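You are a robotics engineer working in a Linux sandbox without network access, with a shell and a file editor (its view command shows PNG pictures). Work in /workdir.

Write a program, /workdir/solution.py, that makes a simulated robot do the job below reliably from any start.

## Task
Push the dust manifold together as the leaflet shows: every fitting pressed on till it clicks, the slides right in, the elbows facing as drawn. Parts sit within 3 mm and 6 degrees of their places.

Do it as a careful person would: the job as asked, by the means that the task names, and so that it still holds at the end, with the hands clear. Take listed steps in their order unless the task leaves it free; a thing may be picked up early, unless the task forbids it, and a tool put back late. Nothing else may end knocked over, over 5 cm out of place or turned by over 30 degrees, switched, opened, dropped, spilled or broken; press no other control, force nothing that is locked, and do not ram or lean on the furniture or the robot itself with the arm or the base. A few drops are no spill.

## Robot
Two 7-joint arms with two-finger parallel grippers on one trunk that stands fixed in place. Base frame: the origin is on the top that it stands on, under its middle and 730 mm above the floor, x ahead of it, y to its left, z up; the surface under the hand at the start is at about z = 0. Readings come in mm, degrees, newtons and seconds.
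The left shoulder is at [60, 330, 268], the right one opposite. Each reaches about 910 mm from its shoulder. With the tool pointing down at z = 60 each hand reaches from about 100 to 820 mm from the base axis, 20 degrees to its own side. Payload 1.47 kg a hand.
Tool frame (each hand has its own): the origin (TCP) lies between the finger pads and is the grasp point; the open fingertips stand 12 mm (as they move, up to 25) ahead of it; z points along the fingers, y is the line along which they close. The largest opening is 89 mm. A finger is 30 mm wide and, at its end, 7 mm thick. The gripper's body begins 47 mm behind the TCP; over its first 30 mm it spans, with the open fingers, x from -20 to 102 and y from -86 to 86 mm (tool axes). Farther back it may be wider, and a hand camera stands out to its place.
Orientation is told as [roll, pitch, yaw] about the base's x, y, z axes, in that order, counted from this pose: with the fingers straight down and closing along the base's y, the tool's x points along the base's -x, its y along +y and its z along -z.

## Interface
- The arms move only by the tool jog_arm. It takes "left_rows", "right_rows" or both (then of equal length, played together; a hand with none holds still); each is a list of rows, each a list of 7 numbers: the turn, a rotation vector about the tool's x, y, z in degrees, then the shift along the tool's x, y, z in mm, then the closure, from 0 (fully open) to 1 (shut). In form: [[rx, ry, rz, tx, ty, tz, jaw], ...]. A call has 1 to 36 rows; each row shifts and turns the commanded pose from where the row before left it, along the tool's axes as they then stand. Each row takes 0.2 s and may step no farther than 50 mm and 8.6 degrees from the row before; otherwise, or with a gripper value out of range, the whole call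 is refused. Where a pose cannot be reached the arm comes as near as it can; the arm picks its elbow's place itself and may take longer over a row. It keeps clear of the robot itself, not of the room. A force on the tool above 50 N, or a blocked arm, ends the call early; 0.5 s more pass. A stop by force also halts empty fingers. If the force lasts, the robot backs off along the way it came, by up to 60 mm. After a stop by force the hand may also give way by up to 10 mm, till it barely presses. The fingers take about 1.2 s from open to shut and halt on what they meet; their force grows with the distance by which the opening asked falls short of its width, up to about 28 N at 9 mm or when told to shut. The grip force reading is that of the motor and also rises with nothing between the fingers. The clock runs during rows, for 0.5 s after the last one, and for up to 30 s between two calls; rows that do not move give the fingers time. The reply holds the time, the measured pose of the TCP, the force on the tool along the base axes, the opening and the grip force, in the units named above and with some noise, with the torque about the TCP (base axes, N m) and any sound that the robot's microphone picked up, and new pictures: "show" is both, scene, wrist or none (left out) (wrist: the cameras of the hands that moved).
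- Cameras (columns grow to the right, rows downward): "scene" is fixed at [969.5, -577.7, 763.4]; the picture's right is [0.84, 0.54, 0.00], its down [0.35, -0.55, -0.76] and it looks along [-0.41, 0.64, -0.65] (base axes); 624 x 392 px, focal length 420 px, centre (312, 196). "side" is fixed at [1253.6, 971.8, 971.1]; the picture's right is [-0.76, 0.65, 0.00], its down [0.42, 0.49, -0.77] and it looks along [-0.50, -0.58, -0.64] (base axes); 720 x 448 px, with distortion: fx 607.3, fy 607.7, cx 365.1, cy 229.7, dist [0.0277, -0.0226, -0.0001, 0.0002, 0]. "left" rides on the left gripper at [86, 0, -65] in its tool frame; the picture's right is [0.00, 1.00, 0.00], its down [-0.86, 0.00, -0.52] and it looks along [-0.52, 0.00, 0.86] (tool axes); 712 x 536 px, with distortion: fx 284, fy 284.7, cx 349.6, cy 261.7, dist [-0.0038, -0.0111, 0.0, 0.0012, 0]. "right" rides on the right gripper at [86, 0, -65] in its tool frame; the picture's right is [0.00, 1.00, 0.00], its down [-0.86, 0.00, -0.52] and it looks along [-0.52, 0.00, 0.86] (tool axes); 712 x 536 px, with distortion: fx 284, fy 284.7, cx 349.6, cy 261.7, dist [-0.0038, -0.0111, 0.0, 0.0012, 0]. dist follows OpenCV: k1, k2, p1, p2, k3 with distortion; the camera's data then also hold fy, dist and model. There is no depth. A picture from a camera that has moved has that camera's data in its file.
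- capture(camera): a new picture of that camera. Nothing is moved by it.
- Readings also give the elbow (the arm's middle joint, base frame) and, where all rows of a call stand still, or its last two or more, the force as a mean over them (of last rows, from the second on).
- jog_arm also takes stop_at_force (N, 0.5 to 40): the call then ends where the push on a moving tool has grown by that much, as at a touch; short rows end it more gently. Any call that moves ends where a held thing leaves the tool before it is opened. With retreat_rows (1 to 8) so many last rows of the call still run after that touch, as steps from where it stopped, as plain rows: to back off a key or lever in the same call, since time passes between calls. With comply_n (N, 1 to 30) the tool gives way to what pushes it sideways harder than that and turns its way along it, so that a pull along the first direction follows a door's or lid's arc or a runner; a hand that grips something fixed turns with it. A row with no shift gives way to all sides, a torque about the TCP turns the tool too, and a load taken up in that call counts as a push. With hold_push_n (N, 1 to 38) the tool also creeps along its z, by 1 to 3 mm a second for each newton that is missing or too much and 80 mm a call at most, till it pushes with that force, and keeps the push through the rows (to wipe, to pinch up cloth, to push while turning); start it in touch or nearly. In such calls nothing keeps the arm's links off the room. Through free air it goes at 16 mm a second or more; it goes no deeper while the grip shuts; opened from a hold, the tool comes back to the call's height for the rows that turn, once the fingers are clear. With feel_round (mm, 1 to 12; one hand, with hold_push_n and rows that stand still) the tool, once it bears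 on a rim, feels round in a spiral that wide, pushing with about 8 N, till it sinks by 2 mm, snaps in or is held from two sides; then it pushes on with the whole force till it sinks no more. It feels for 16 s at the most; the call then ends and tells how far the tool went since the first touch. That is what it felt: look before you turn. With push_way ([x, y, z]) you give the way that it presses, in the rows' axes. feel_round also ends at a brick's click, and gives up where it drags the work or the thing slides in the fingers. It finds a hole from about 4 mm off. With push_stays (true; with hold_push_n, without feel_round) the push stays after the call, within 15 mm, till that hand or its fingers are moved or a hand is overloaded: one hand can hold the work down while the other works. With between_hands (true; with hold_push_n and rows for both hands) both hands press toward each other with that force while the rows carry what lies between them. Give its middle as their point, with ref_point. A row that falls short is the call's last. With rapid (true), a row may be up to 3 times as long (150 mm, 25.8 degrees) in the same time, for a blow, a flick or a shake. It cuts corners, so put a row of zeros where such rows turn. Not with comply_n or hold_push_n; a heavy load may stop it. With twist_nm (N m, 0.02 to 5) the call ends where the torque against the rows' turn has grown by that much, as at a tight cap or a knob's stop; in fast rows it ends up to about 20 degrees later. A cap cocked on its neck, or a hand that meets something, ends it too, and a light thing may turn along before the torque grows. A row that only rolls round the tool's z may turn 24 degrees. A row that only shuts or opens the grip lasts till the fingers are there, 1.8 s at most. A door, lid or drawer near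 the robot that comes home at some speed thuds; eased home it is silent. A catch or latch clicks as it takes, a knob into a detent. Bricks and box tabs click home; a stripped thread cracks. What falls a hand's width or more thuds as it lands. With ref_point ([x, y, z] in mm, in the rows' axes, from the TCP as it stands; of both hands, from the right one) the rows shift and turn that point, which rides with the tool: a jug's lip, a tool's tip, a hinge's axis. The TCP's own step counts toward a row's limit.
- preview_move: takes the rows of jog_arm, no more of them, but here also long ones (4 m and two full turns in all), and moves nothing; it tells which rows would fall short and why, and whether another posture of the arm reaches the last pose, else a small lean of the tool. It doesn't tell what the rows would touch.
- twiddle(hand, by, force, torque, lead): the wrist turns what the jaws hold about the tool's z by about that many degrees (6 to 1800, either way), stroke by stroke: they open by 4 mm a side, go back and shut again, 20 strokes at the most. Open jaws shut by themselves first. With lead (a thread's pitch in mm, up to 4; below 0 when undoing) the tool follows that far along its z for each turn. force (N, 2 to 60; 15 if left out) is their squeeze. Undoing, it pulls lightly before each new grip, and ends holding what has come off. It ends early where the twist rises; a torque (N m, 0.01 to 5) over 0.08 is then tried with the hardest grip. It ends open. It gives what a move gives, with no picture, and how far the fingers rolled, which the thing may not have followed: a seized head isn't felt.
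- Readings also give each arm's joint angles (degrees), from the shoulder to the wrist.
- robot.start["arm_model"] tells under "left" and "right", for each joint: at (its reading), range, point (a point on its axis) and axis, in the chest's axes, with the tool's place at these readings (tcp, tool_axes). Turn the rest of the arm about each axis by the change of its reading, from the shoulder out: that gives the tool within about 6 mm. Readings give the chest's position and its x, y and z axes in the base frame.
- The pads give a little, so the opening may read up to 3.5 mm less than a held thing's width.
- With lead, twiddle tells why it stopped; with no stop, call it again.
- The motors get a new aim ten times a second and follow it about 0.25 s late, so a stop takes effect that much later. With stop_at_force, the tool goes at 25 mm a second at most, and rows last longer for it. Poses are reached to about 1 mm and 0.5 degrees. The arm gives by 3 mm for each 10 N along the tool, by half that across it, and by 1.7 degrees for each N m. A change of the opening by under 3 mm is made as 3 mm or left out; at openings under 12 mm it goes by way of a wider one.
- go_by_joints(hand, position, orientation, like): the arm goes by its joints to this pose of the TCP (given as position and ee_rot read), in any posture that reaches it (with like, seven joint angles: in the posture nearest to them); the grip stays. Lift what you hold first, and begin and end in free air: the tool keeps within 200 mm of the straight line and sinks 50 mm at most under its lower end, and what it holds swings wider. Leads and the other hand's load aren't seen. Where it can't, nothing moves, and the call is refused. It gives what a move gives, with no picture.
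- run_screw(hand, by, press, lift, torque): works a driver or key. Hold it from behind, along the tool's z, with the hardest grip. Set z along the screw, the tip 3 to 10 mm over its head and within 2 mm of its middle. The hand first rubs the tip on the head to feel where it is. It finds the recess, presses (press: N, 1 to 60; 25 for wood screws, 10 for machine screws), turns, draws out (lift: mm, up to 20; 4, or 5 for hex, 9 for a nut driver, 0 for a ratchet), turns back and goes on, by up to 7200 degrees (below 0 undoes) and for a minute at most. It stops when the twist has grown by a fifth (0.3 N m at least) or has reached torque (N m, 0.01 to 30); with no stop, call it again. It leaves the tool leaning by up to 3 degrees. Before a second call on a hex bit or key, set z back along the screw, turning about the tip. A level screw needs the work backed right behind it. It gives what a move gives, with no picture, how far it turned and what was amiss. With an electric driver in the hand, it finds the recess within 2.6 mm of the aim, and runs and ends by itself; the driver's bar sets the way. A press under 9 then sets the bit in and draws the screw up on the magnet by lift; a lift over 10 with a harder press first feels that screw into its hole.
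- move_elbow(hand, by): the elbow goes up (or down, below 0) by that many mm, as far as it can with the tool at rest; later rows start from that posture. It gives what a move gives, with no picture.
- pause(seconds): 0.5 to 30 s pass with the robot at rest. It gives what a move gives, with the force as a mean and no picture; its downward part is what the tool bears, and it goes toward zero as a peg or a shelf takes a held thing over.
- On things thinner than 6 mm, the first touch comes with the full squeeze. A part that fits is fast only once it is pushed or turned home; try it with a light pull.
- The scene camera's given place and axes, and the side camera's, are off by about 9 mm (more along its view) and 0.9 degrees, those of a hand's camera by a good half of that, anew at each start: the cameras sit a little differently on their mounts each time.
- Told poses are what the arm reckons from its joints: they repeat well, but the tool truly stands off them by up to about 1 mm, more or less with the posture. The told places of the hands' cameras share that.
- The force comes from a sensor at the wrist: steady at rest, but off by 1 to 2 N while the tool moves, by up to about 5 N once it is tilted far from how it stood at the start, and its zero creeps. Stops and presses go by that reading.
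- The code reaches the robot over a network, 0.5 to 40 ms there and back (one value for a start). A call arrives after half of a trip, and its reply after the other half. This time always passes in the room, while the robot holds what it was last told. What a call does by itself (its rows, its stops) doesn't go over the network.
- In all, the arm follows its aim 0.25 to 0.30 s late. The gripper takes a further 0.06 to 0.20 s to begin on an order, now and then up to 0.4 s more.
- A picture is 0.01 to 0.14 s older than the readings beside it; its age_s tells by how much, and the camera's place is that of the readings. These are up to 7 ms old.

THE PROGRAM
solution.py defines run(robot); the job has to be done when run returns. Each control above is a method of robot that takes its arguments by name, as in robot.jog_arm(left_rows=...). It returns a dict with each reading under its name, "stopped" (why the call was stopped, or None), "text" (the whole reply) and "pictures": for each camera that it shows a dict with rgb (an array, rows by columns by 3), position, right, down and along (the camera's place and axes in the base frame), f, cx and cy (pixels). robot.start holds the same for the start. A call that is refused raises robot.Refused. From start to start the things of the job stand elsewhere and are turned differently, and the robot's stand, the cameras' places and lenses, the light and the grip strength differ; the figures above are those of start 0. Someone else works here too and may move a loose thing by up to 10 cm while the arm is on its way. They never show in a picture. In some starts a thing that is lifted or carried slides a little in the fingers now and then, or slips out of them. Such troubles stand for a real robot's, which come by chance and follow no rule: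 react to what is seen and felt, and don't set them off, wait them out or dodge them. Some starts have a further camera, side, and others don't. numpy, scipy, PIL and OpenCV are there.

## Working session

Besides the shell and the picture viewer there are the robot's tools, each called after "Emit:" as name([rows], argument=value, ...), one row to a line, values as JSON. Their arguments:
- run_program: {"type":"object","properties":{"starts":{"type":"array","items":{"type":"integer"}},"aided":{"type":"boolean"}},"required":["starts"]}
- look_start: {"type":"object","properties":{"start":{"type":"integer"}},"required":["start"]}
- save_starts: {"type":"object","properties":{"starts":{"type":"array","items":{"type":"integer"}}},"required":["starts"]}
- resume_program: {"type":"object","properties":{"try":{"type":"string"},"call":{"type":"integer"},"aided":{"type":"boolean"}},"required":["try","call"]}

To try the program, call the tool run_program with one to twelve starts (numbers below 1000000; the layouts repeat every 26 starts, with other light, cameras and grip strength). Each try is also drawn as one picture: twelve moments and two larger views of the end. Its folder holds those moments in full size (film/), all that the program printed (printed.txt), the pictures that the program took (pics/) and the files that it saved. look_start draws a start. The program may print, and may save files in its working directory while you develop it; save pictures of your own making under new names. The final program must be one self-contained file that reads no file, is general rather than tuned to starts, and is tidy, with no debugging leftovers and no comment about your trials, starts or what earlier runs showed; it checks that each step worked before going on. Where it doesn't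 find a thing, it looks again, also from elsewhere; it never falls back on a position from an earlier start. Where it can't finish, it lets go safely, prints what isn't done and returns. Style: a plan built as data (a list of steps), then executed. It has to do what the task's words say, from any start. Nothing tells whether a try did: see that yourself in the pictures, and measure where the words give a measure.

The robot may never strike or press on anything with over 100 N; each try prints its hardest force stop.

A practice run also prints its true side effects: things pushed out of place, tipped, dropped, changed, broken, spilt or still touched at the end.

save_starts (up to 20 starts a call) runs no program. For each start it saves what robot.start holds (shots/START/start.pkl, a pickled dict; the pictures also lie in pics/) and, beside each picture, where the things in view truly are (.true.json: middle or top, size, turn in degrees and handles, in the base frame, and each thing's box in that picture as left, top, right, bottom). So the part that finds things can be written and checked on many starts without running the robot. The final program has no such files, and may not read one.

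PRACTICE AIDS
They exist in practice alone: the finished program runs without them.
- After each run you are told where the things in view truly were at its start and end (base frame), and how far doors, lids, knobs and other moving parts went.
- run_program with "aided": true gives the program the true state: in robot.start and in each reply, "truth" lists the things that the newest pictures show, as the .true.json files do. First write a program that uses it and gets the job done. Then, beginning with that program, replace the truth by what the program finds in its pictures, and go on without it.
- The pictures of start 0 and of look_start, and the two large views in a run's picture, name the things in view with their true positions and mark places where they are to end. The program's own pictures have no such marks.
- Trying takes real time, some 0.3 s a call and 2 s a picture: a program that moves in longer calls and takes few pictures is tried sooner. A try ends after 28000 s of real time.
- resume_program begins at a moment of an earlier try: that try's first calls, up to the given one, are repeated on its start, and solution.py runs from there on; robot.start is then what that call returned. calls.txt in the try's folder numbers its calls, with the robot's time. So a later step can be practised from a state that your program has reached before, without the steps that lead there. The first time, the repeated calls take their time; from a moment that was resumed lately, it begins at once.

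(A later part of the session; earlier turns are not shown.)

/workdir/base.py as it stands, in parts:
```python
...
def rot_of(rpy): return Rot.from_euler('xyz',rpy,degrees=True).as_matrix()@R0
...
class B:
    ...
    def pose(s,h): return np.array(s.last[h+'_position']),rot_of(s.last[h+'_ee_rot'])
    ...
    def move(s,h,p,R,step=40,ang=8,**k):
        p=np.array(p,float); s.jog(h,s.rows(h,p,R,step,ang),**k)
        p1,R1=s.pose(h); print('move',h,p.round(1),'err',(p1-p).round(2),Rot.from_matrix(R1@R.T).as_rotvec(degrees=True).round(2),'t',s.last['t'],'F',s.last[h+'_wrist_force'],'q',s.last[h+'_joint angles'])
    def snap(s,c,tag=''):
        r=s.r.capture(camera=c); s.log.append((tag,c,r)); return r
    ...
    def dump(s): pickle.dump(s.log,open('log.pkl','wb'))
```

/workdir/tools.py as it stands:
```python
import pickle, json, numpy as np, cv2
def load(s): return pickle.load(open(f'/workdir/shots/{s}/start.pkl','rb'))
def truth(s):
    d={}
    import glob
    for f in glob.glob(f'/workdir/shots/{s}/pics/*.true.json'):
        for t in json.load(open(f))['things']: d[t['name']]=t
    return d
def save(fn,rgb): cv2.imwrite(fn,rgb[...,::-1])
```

Emit:
run_program(starts=[15], aided=true)

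```text
start 15: the program ran to its end; ended at 17 s after 18 calls; force stops 0; side effects: none; picture: runs/004_start15/film.png
truly, at the start (base frame, mm): dust manifold chamber middle [460.0, 130.0, 39.0], turned 90.0 degrees; red gate slide middle [619.0, -84.0, 20.0], turned 114.0 degrees; yellow gate slide middle [673.0, -271.0, 17.0], turned -82.0 degrees; blue gate slide middle [575.0, -165.0, 20.0], turned 8.0 degrees; red blast gate middle [477.0, -152.0, 31.0], turned 91.0 degrees; large riser pipe middle [623.0, 454.0, 31.0], turned 125.0 degrees; large pipe elbow middle [458.0, 500.0, 29.0], turned 88.0 degrees; yellow blast gate middle [498.0, -77.0, 31.0], turned 90.0 degrees; medium riser pipe middle [361.0, 347.0, 26.0], turned 171.0 degrees; medium pipe elbow middle [505.0, 349.0, 26.0], turned -73.0 degrees; blue blast gate middle [439.0, -338.0, 21.0], turned -171.0 degrees; small riser pipe middle [470.0, 312.0, 19.0], turned -156.0 degrees; small pipe elbow middle [575.0, 559.0, 23.0], turned 27.0 degrees; green blanking cap middle [398.0, -101.0, 19.0], turned 90.0 degrees; vacuum hose adaptor middle [368.0, -172.0, 31.0], turned 131.0 degrees; manifold leaflet middle [218.0, 97.0, 133.0], turned 89.0 degrees
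truly, at the end (base frame, mm): dust manifold chamber middle [460.0, 130.0, 39.0], turned 90.0 degrees; red gate slide middle [619.0, -84.0, 20.0], turned 114.0 degrees; yellow gate slide middle [673.0, -271.0, 17.0], turned -82.0 degrees; blue gate slide middle [575.0, -165.0, 20.0], turned 8.0 degrees; red blast gate middle [477.0, -152.0, 31.0], turned 91.0 degrees; large riser pipe middle [623.0, 454.0, 31.0], turned 125.0 degrees; large pipe elbow middle [458.0, 500.0, 29.0], turned 88.0 degrees; yellow blast gate middle [498.0, -77.0, 31.0], turned 90.0 degrees; medium riser pipe middle [361.0, 347.0, 26.0], turned 171.0 degrees; medium pipe elbow middle [505.0, 349.0, 26.0], turned -73.0 degrees; blue blast gate middle [439.0, -338.0, 21.0], turned -171.0 degrees; small riser pipe middle [470.0, 312.0, 19.0], turned -156.0 degrees; small pipe elbow middle [575.0, 559.0, 23.0], turned 27.0 degrees; green blanking cap middle [398.0, -101.0, 19.0], turned 90.0 degrees; vacuum hose adaptor middle [368.0, -172.0, 31.0], turned 131.0 degrees; manifold leaflet middle [218.0, 97.0, 133.0], turned 89.0 degrees
move right [500. 100. 330.] err [-0.5 -0.1  0.9] [0. 0. 0.] t 1.2 F [0.4, 0.2, 0.4] q [37.2, 32.3, 12.4, 56.3, -6.6, 92.1, -132.4]
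move right [500. 100. 330.] err [-0.2  0.4 -1.1] [ 0.1  0.1 -0.1] t 4.1 F [0.0, 0.0, 0.1] q [44.0, 31.8, 0.5, 56.7, -0.1, 91.5, -45.5]
move right [500. 100. 330.] err [-0.2  0.  -0.6] [-0.2  -0.11 -0.  ] t 6.9 F [0.1, 0.0, 0.1] q [52.9, 32.5, -14.7, 56.3, 7.7, 92.1, 38.7]
[380.96914 100.      289.71798] [  0.         -21.87354171 180.        ]
move right [381.  100.  289.7] err [-0.27  0.2   0.28] [ 0.09 -0.17  0.26] t 8.5 F [0.3, -0.2, -0.3] q [52.8, 25.5, -9.5, 72.7, 19.0, 97.9, 43.3]
[278.56914 -20.      263.71798] [  0.         -21.87354171 180.        ]
move right [278.6 -20.  263.7] err [-0.67  0.1   0.28] [ 0.09 -0.17 -0.14] t 10.0 F [0.4, -0.1, 0.1] q [54.5, -7.0, -8.8, 118.1, 14.6, 84.4, 42.7]
[278.56914 100.      263.71798] [  0.         -21.87354171 180.        ]
move right [278.6 100.  263.7] err [ 0.63  0.6  -0.12] [ 0.    0.43 -0.  ] t 11.4 F [0.5, -0.4, 0.0] q [57.4, 11.4, -3.6, 97.0, 18.6, 85.6, 50.1]
[278.56914 220.      263.71798] [  0.         -21.87354171 180.        ]
move right [278.6 220.  263.7] err [-0.27 -0.4  -0.52] [-0.46  0.03 -0.01] t 12.6 F [0.3, -0.4, -0.1] q [62.6, 34.2, -3.4, 64.2, 20.5, 93.3, 58.8]
[318.16914 220.      153.71798] [  0.         -21.87354171 180.        ]
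move right [318.2 220.  153.7] err [0.43 0.1  0.18] [ 0.28 -0.17 -0.01] t 13.9 F [0.3, 0.4, -0.4] q [60.0, 40.7, -3.2, 71.2, 20.7, 80.8, 51.6]
[318.16914 100.      153.71798] [  0.         -21.87354171 180.        ]
move right [318.2 100.  153.7] err [-0.37  0.1   0.08] [0.19 0.03 0.03] t 15.3 F [0.2, -0.1, 0.1] q [56.0, 20.5, -5.1, 102.4, 19.7, 72.4, 42.4]
[318.16914 -20.      153.71798] [  0.         -21.87354171 180.        ]
move right [318.2 -20.  153.7] err [ 0.53 -0.1   0.58] [0.19 0.03 0.03] t 16.8 F [0.5, -0.3, 0.0] q [50.5, 5.0, -8.4, 122.9, 16.4, 69.5, 33.9]
```

```bash
cd /workdir; python3 -c "
from tools import *
L=pickle.load(open('runs/004_start15/log.pkl','rb'))
ims=[r['pictures']['right']['rgb'] for _,_,r in L]
save('v/a.png',np.vstack([np.hstack(ims[0:2]),np.hstack(ims[2:4]),np.hstack(ims[4:6])]))
"
```

```text
(no output)
```

View /workdir/v/a.png

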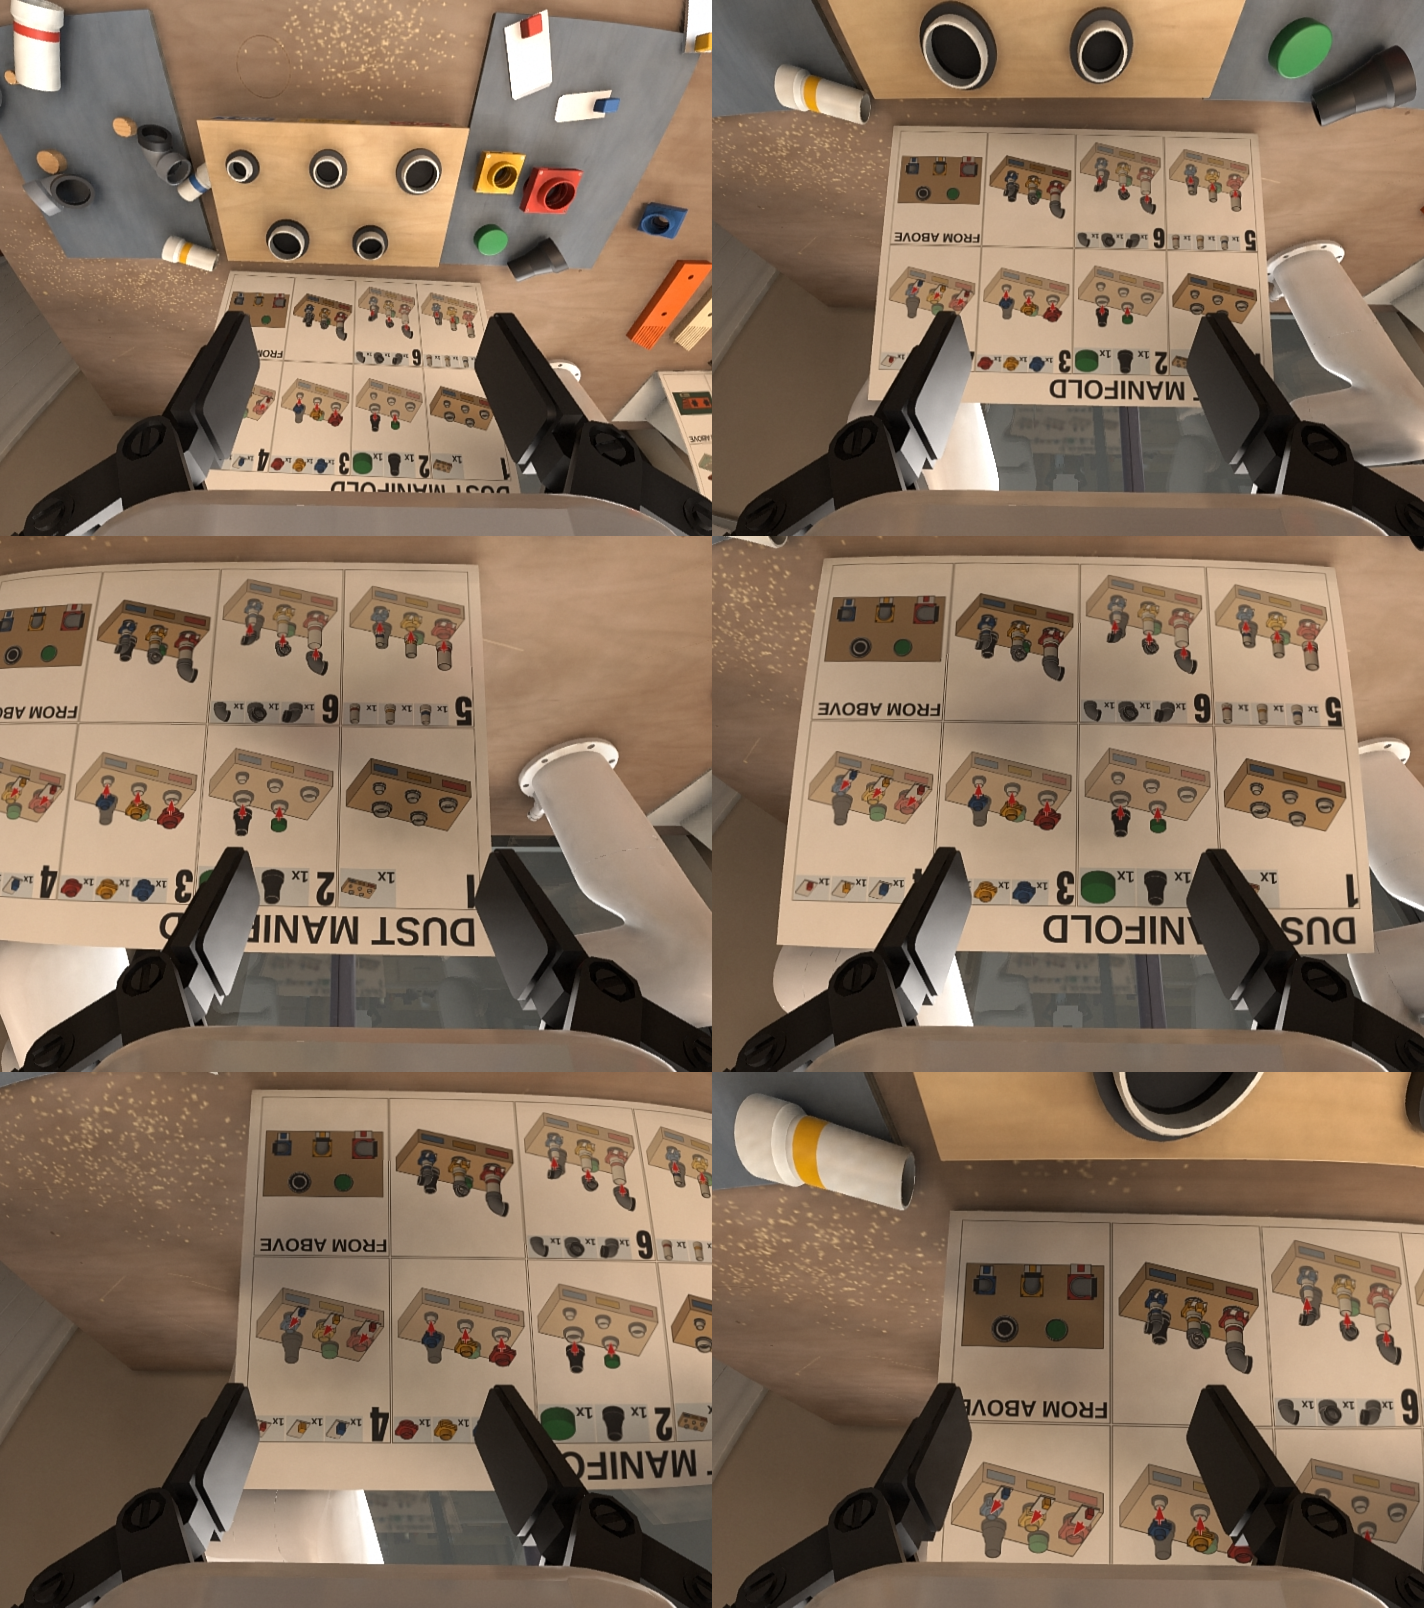

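```bash
cd /workdir; python3 -c "
from tools import *
L=pickle.load(open('runs/004_start15/log.pkl','rb'))
ims=[r['pictures']['right']['rgb'] for _,_,r in L]
a=ims[5][150:330,230:712][::-1,::-1]
b=ims[6][150:330,130:612][::-1,::-1]
save('v/a.png',cv2.resize(np.vstack([a,b]),None,fx=3.5,fy=3.5,interpolation=cv2.INTER_CUBIC))
"
```

```text
(no output)
```

View /workdir/v/a.png

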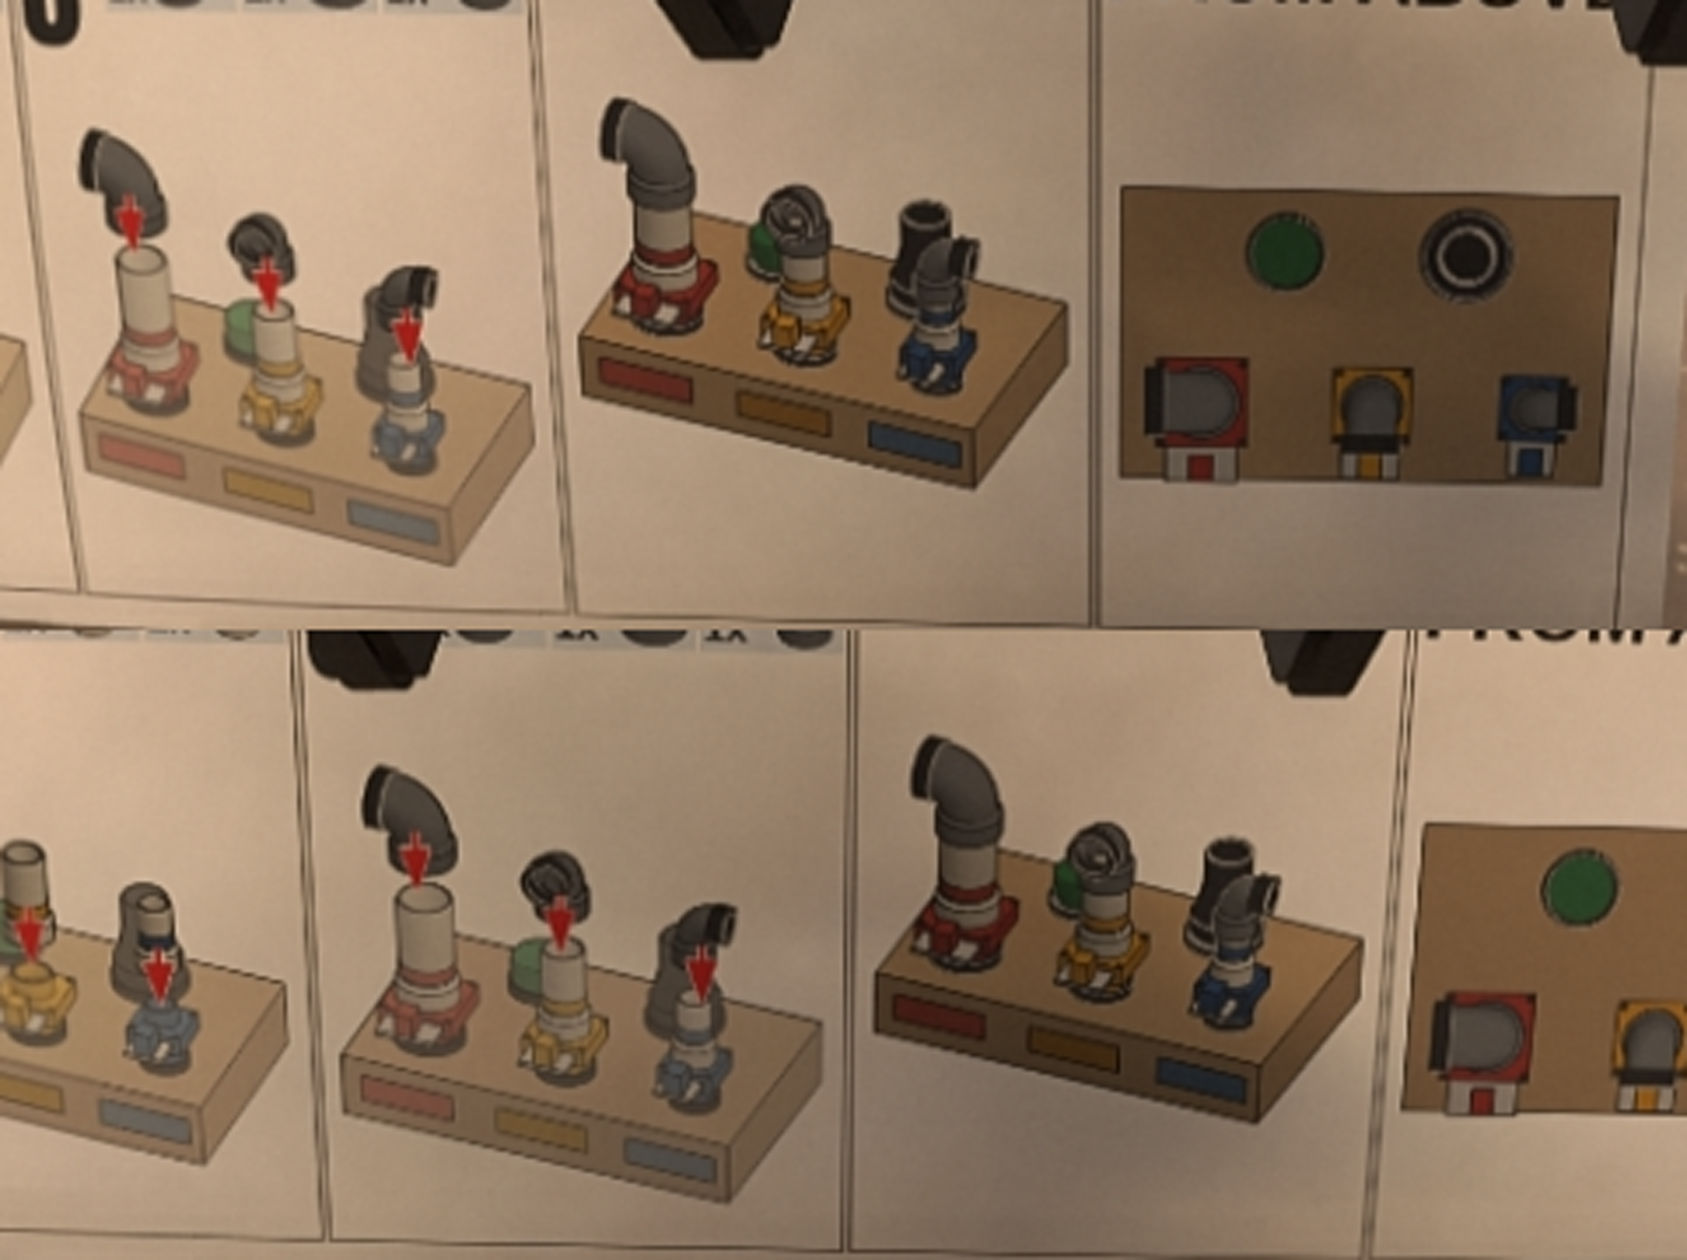

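Emit:
look_start(start=15)

```text
t: 0.0
left_position: [320.1, 455.3, 365.4]
left_ee_rot: [0.0, 0.0, 0.0]
left_wrist_force: [0.0, 0.0, 0.0]
left_moment: [0.0, 0.0, 0.0]
left_opening: 88.8
left_finger_force: 0.1
left_joint angles: [-26.9, -36.0, 0.7, 126.2, 0.4, 89.8, 153.7]
left_elbow: [-56.1, 271.1, 536.2]
right_position: [462.8, 10.3, 350.7]
right_ee_rot: [0.0, 0.0, 0.0]
right_wrist_force: [0.0, 0.0, 0.0]
right_moment: [0.0, 0.0, 0.0]
right_opening: 88.8
right_finger_force: 0.0
right_joint angles: [30.8, 10.4, 10.8, 84.3, -2.0, 85.5, -138.4]
right_elbow: [144.0, -269.0, 546.9]
chest position: [-0.1, -0.0, 268.1]
chest axes: [[1.0, -0.0002, 0.0], [0.0002, 1.0, 0.0], [0.0, 0.0, 1.0]]
pictures: runs/005_start15/pics/000_scene.png, runs/005_start15/pics/000_right.png, runs/005_start15/pics/000_left.png, runs/005_start15/pics/000_side.png
```

```bash
cd /workdir
cat >> base.py <<'EOF'
class Kin:
    def __init__(s,m,chest):
        s.at=np.array(m['at']); s.rng=np.array(m['range']); s.P=np.array(m['point'])+chest
        s.A=np.array(m['axis']); s.A/=np.linalg.norm(s.A,axis=1)[:,None]
        s.tcp=np.array(m['tcp'])+chest; s.Rt=Rot.from_matrix(np.array(m['tool_axes']).T).as_matrix()
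    def fk(s,q):
        q=np.atleast_2d(q); n=len(q); R=np.tile(np.eye(3),(n,1,1)); t=np.zeros((n,3)); P=[];A=[]
        for i in range(7):
            P.append(R@s.P[i]+t); A.append(R@s.A[i])
            R=R@Rot.from_rotvec(np.radians(q[:,i]-s.at[i])[:,None]*s.A[i]).as_matrix(); t=P[-1]-R@s.P[i]
        return R@s.tcp+t,R@s.Rt,np.stack(P,1),np.stack(A,1)
    def ik(s,p,R,q,it=40):
        q=np.array(np.atleast_2d(q),float)
        for _ in range(it):
            t,Q,P,A=s.fk(q); e=np.c_[(p-t)/300,Rot.from_matrix(R@Q.transpose(0,2,1)).as_rotvec()]
            J=np.concatenate([np.cross(A,t[:,None]-P)/300,A],2)
            d=np.degrees((J@np.linalg.solve(J.transpose(0,2,1)@J+1e-3*np.eye(6),e[...,None]))[...,0])
            d/=np.maximum(1,abs(d).max(1)/20)[:,None]; q=np.clip(q+d,s.rng[:,0]+3,s.rng[:,1]-3)
        return q,np.linalg.norm(e,axis=1)*300
def turnto(b,h,p,yaw,tilt=0):
    p0,R=b.pose(h); y0=b.yaw[h]
    n=max(1,int(np.ceil(abs(yaw-y0)/90)))
    for i in range(1,n+1):
        b.move(h,p0+(np.array(p)-p0)*i/n,rot_of([0,tilt,y0+(yaw-y0)*i/n]))
    b.yaw[h]=yaw
EOF
cat > e2.py <<'EOF'
def run(robot):
    b=B(robot); b.yaw={'left':0,'right':0}
    T={t['name']:t for t in robot.start['truth']}
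    b.log.append(('start','',robot.start))
    def orbit(h,c,z,back,yaws,tag):
        for yaw in yaws:
            d=np.array([np.cos(np.radians(yaw)),np.sin(np.radians(yaw)),0])
            turnto(b,h,np.array([c[0],c[1],z])+d*back,yaw); b.snap(h,tag)
    turnto(b,'right',[400,-300,300],0)
    c=T['dust manifold chamber']['centre']
    turnto(b,'left',[c[0],c[1],300],0)
    orbit('left',c,200,10,[0,-90,-180,-270],'ch')
    orbit('left',c,110,40,[-270,-180,-90,0],'ch')
    for n,yaws in [('large riser pipe',[0,-90,-180,-270]),('large pipe elbow',[-270,-180,-90,0]),('medium pipe elbow',[0,-90,-180,-270])]:
        orbit('left',T[n]['centre'],95,10,yaws,n)
    turnto(b,'left',[400,500,300],-270)
    turnto(b,'right',[450,0,300],0)
    for n,yaws in [('red blast gate',[0,-90,-180,-270]),('red gate slide',[-270,-180,-90,0]),('blue blast gate',[0,-90,-180,-270])]:
        orbit('right',T[n]['centre'],95,10,yaws,n)
    b.dump()
EOF
cat base.py e2.py > solution.py
```

```text
(no output)
```

Emit:
run_program(starts=[21], aided=true)

```text
start 21: the program ran to its end; ended at 97 s after 68 calls; force stops 0; side effects: none; picture: runs/006_start21/film.png
truly, at the start (base frame, mm): dust manifold chamber middle [503.0, 278.0, 39.0], turned 92.0 degrees; red gate slide middle [659.0, 79.0, 20.0], turned 33.0 degrees; yellow gate slide middle [564.0, -170.0, 17.0], turned 160.0 degrees; blue gate slide middle [650.0, -7.0, 20.0], turned 74.0 degrees; red blast gate middle [545.0, -25.0, 31.0], turned 90.0 degrees; large riser pipe middle [567.0, 528.0, 31.0], turned 10.0 degrees; large pipe elbow middle [474.0, 692.0, 29.0], turned -117.0 degrees; yellow blast gate middle [545.0, 60.0, 31.0], turned 90.0 degrees; medium riser pipe middle [390.0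, 545.0, 23.0], turned 109.0 degrees; medium pipe elbow middle [638.0, 555.0, 26.0], turned -68.0 degrees; blue blast gate middle [367.0, -180.0, 21.0], turned 131.0 degrees; small riser pipe middle [584.0, 829.0, 15.0], turned 64.0 degrees; small pipe elbow middle [690.0, 702.0, 23.0], turned -120.0 degrees; green blanking cap middle [445.0, 35.0, 19.0], turned 90.0 degrees; vacuum hose adaptor middle [456.0, -41.0, 31.0], turned 163.0 degrees; manifold leaflet middle [252.0, 243.0, 133.0], turned 95.0 degrees
truly, at the end (base frame, mm): dust manifold chamber middle [503.0, 278.0, 39.0], turned 92.0 degrees; red gate slide middle [659.0, 79.0, 20.0], turned 33.0 degrees; yellow gate slide middle [564.0, -170.0, 17.0], turned 160.0 degrees; blue gate slide middle [650.0, -7.0, 20.0], turned 74.0 degrees; red blast gate middle [545.0, -25.0, 31.0], turned 90.0 degrees; large riser pipe middle [567.0, 528.0, 31.0], turned 10.0 degrees; large pipe elbow middle [474.0, 692.0, 29.0], turned -117.0 degrees; yellow blast gate middle [545.0, 60.0, 31.0], turned 90.0 degrees; medium riser pipe middle [390.0, 545.0, 23.0], turned 109.0 degrees; medium pipe elbow middle [638.0, 555.0, 26.0], turned -68.0 degrees; blue blast gate middle [367.0, -180.0, 21.0], turned 131.0 degrees; small riser pipe middle [584.0, 829.0, 15.0], turned 64.0 degrees; small pipe elbow middle [690.0, 702.0, 23.0], turned -120.0 degrees; green blanking cap middle [445.0, 35.0, 19.0], turned 90.0 degrees; vacuum hose adaptor middle [456.0, -41.0, 31.0], turned 163.0 degrees; orange featherboard middle [316.0, -310.0, 7.0], turned -179.0 degrees
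6, 30.9, 54.2, 119.4]
move left [648. 555.  95.] err [-0.6  1.2 -0.1] [-0.1  0.3  0. ] t 48.5 F [0.1, 0.1, -0.4] q [7.7, 46.6, -40.7, 82.5, 32.1, 63.1, 141.2]
move left [638. 545.  95.] err [ 0.2 -1.1  0. ] [ 0.2 -0.1 -0. ] t 52.3 F [0.1, 0.0, 0.2] q [-1.1, 38.7, -24.7, 88.5, 18.0, 56.7, 59.1]
move left [628. 555.  95.] err [ 0.7 -0.2 -0.4] [-0.2 -0.3  0.1] t 55.3 F [0.0, 0.3, 0.1] q [-14.2, 35.4, -9.4, 90.5, 7.1, 54.5, -25.9]
move left [638. 565.  95.] err [-0.7  0.  -0.8] [ 0.   0.1 -0.2] t 58.3 F [-0.2, 0.3, 0.3] q [-27.9, 37.9, 7.5, 86.3, -5.6, 56.3, -109.1]
move left [400. 500. 300.] err [0.  0.2 0.8] [-0.1 -0.1  0. ] t 60.8 F [-0.2, 0.0, 0.6] q [-32.8, -19.3, 5.3, 124.3, 2.0, 74.9, -118.4]
move right [450.   0. 300.] err [ 0.9 -0.6  0. ] [0. 0. 0.] t 63.7 F [0.1, 0.2, 0.3] q [41.9, 6.3, -1.9, 97.6, 0.2, 76.1, -140.0]
move right [555. -25.  95.] err [-0.2  0.4  0.3] [0. 0. 0.] t 66.2 F [0.1, -0.1, 0.1] q [36.1, 29.7, -5.2, 99.3, 3.3, 51.1, -150.4]
move right [545. -35.  95.] err [ 0.  -0.4  0.8] [-0.1  0.2 -0.1] t 69.2 F [0.1, 0.2, 0.2] q [49.5, 28.8, -20.8, 102.7, 12.7, 51.0, -67.0]
move right [535. -25.  95.] err [-0.3  0.7 -0.1] [-0.  -0.1 -0.2] t 72.2 F [0.3, -0.1, 0.4] q [65.5, 32.5, -37.9, 103.3, 24.5, 52.5, 17.0]
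move right [545. -15.  95.] err [ 0.5  0.  -0.8] [-0.1 -0.2  0.1] t 75.1 F [0.0, 0.1, 0.2] q [75.8, 42.7, -53.3, 98.2, 38.9, 59.4, 98.9]
move right [659.  89.  95.] err [-7.9 -7.8 -0.1] [0.  0.  0.1] t 76.9 F [0.0, -0.2, 0.2] q [41.2, 76.0, -37.0, 21.3, 35.9, 86.8, 118.4]
move right [649.  79.  95.] err [-0.3  1.  -0.3] [-0.   0.2  0. ] t 80.7 F [0.2, 0.1, 0.0] q [39.4, 68.7, -15.7, 32.4, 14.9, 80.2, 30.9]
move right [659.  69.  95.] err [-0.2 -1.  -1.1] [0.2 0.2 0.1] t 83.6 F [0.2, 0.2, -0.1] q [34.4, 69.5, -3.4, 30.1, 3.4, 80.5, -57.4]
move right [669.  79.  95.] err [-7.8 -8.  -0.7] [ 4.70e-01 -3.00e-02 -5.98e+01] t 85.2 F [0.3, 0.0, 0.2] q [33.7, 73.6, -0.3, 22.6, 0.5, 83.4, -86.6]
move right [ 377. -180.   95.] err [-1.5  0.6  0.8] [ 0.  -0.2  0. ] t 88.1 F [-0.1, -0.1, 0.0] q [18.6, -9.9, 7.2, 152.0, 1.9, 37.6, -155.8]
move right [ 367. -190.   95.] err [ 0.1  0.2 -0.9] [-0.1  0.2 -0.2] t 91.2 F [0.1, 0.4, 0.2] q [9.5, -12.0, 15.6, 154.0, 5.2, 37.9, -69.1]
move right [ 357. -180.   95.] err [0.  0.2 0.3] [-0.1  0.  -0.1] t 94.2 F [0.2, 0.3, -0.1] q [0.2, -14.4, 27.8, 154.9, 10.7, 38.4, 19.0]
move right [ 367. -170.   95.] err [ 0.8 -0.1 -0.1] [0.  0.  0.1] t 97.2 F [0.0, 0.3, 0.2] q [-12.6, -13.2, 41.4, 152.2, 14.0, 38.6, 106.9]
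```

```bash
cd /workdir; cat >> tools.py <<'EOF'
def proj(c,P):
    P=np.asarray(P,float)-c['position']; x=P@c['right']/(P@c['along']); y=P@c['down']/(P@c['along'])
    k=c.get('dist',[0]*5); r=x*x+y*y; g=1+k[0]*r+k[1]*r*r
    return np.stack([c['cx']+c['f']*(x*g+2*k[2]*x*y+k[3]*(r+2*x*x)),c['cy']+c.get('fy',c['f'])*(y*g+k[2]*(r+2*y*y)+2*k[3]*x*y)],-1)
def crop(c,P,half,size,gamma=1,img=None):
    u=proj(c,P); k=size/(2*half)
    M=np.array([[k,0,size/2-k*u[0]],[0,k,size/2-k*u[1]]])
    im=cv2.warpAffine(c['rgb'] if img is None else img,M,(size,size),flags=cv2.INTER_CUBIC)
    return (255*(im/255.)**gamma).astype(np.uint8)
def grid(ims,n):
    ims=list(ims)
    while len(ims)%n: ims.append(ims[0]*0)
    return np.vstack([np.hstack(ims[i:i+n]) for i in range(0,len(ims),n)])
EOF
python3 -c "
from tools import *
L=pickle.load(open('runs/006_start21/log.pkl','rb')); T=truth(21)
out=[]
for tag,c,r in L[1:]:
    if tag in T: out.append(crop(r['pictures'][c],T[tag]['centre'],105,400,.7))
save('v/a.png',grid(out[:12],4)); save('v/b.png',grid(out[12:],4))
"
```

```text
(no output)
```

View /workdir/v/a.png

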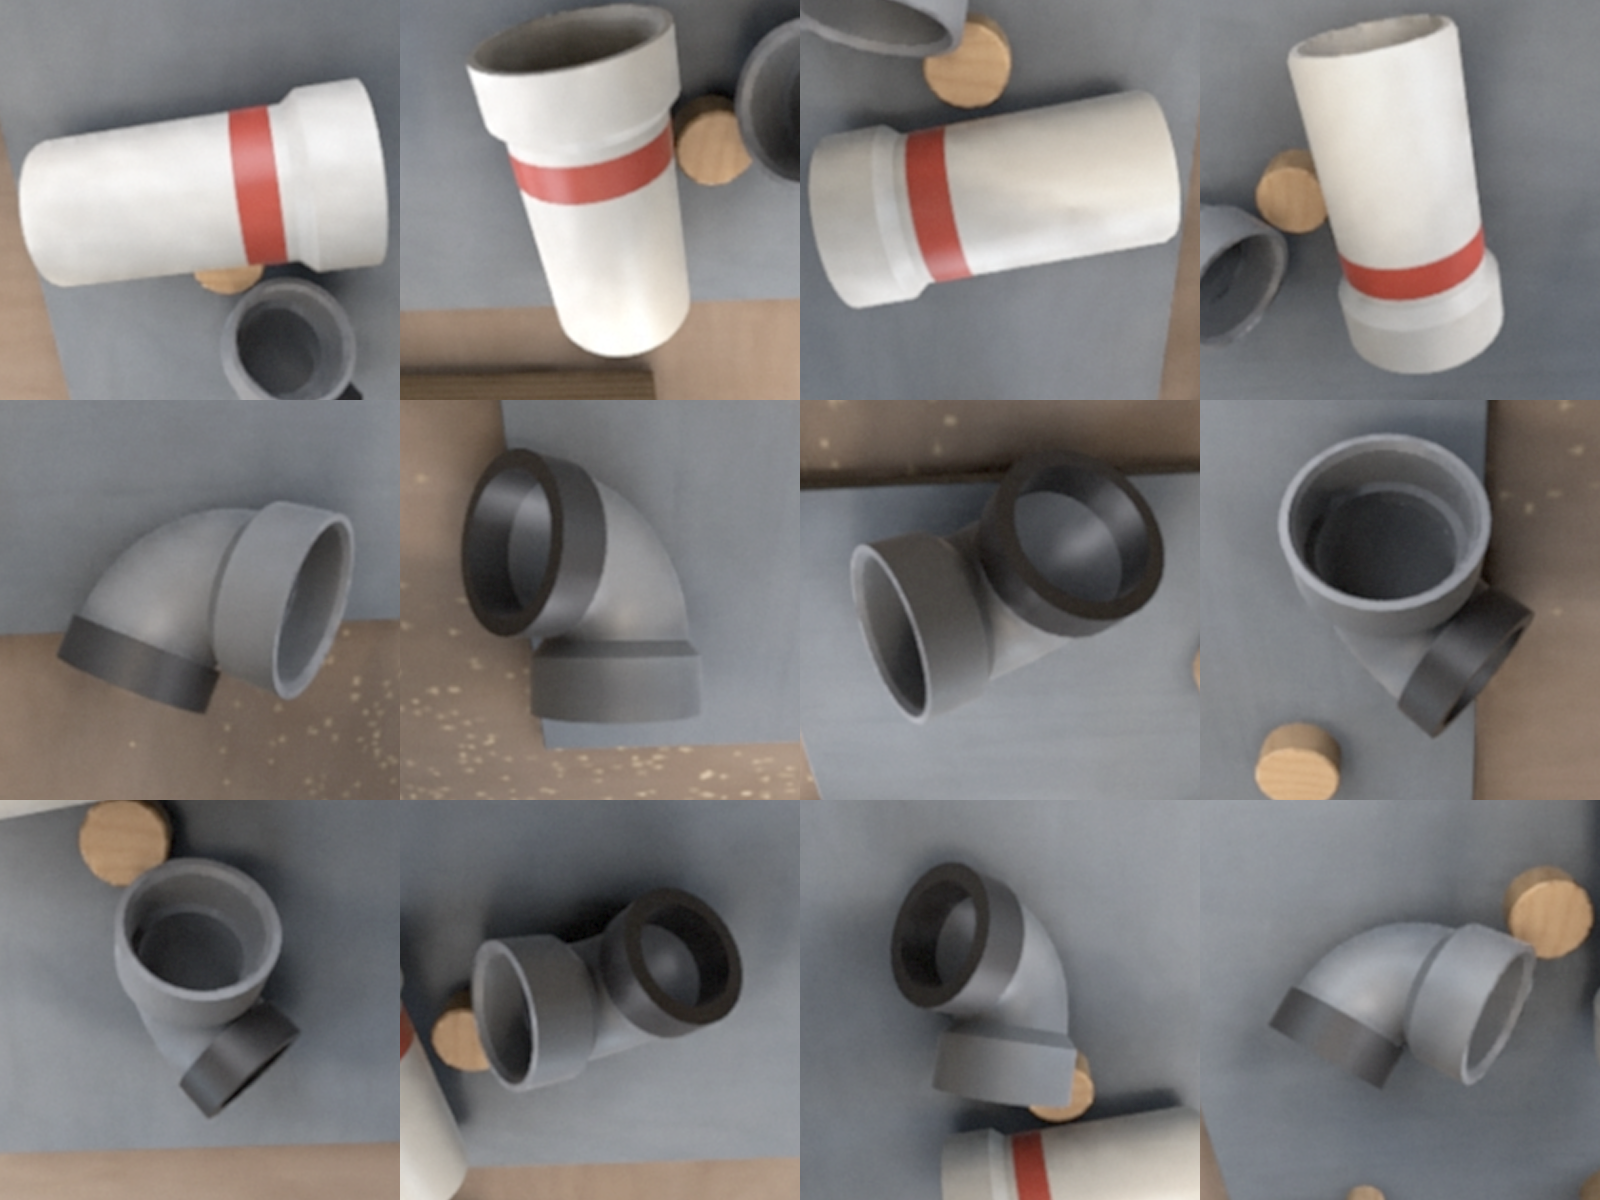

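View /workdir/v/b.png

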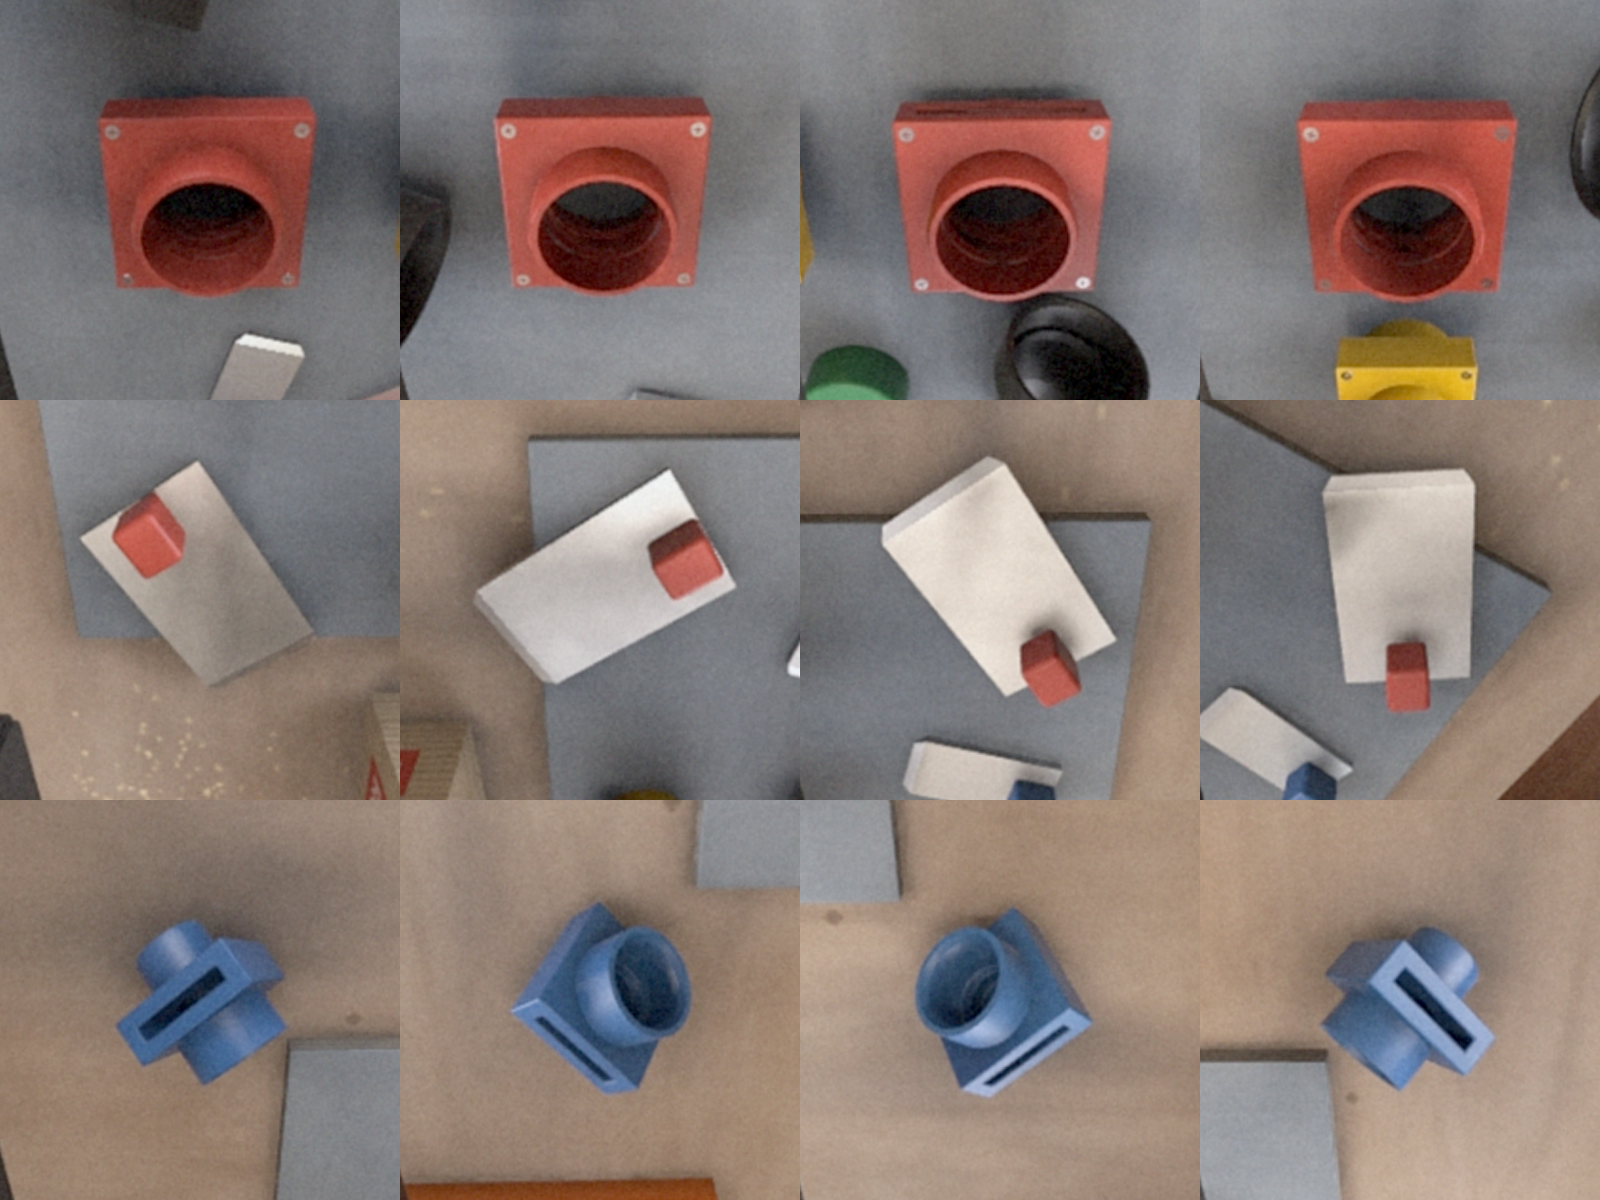

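```bash
cd /workdir; python3 -c "
from tools import *
L=pickle.load(open('runs/006_start21/log.pkl','rb')); T=truth(21)
ims=[r['pictures'][c]['rgb'] for tag,c,r in L[1:9]]
save('v/a.png',grid([ims[0],ims[2],ims[5],ims[6]],2))
"
```

```text
(no output)
```

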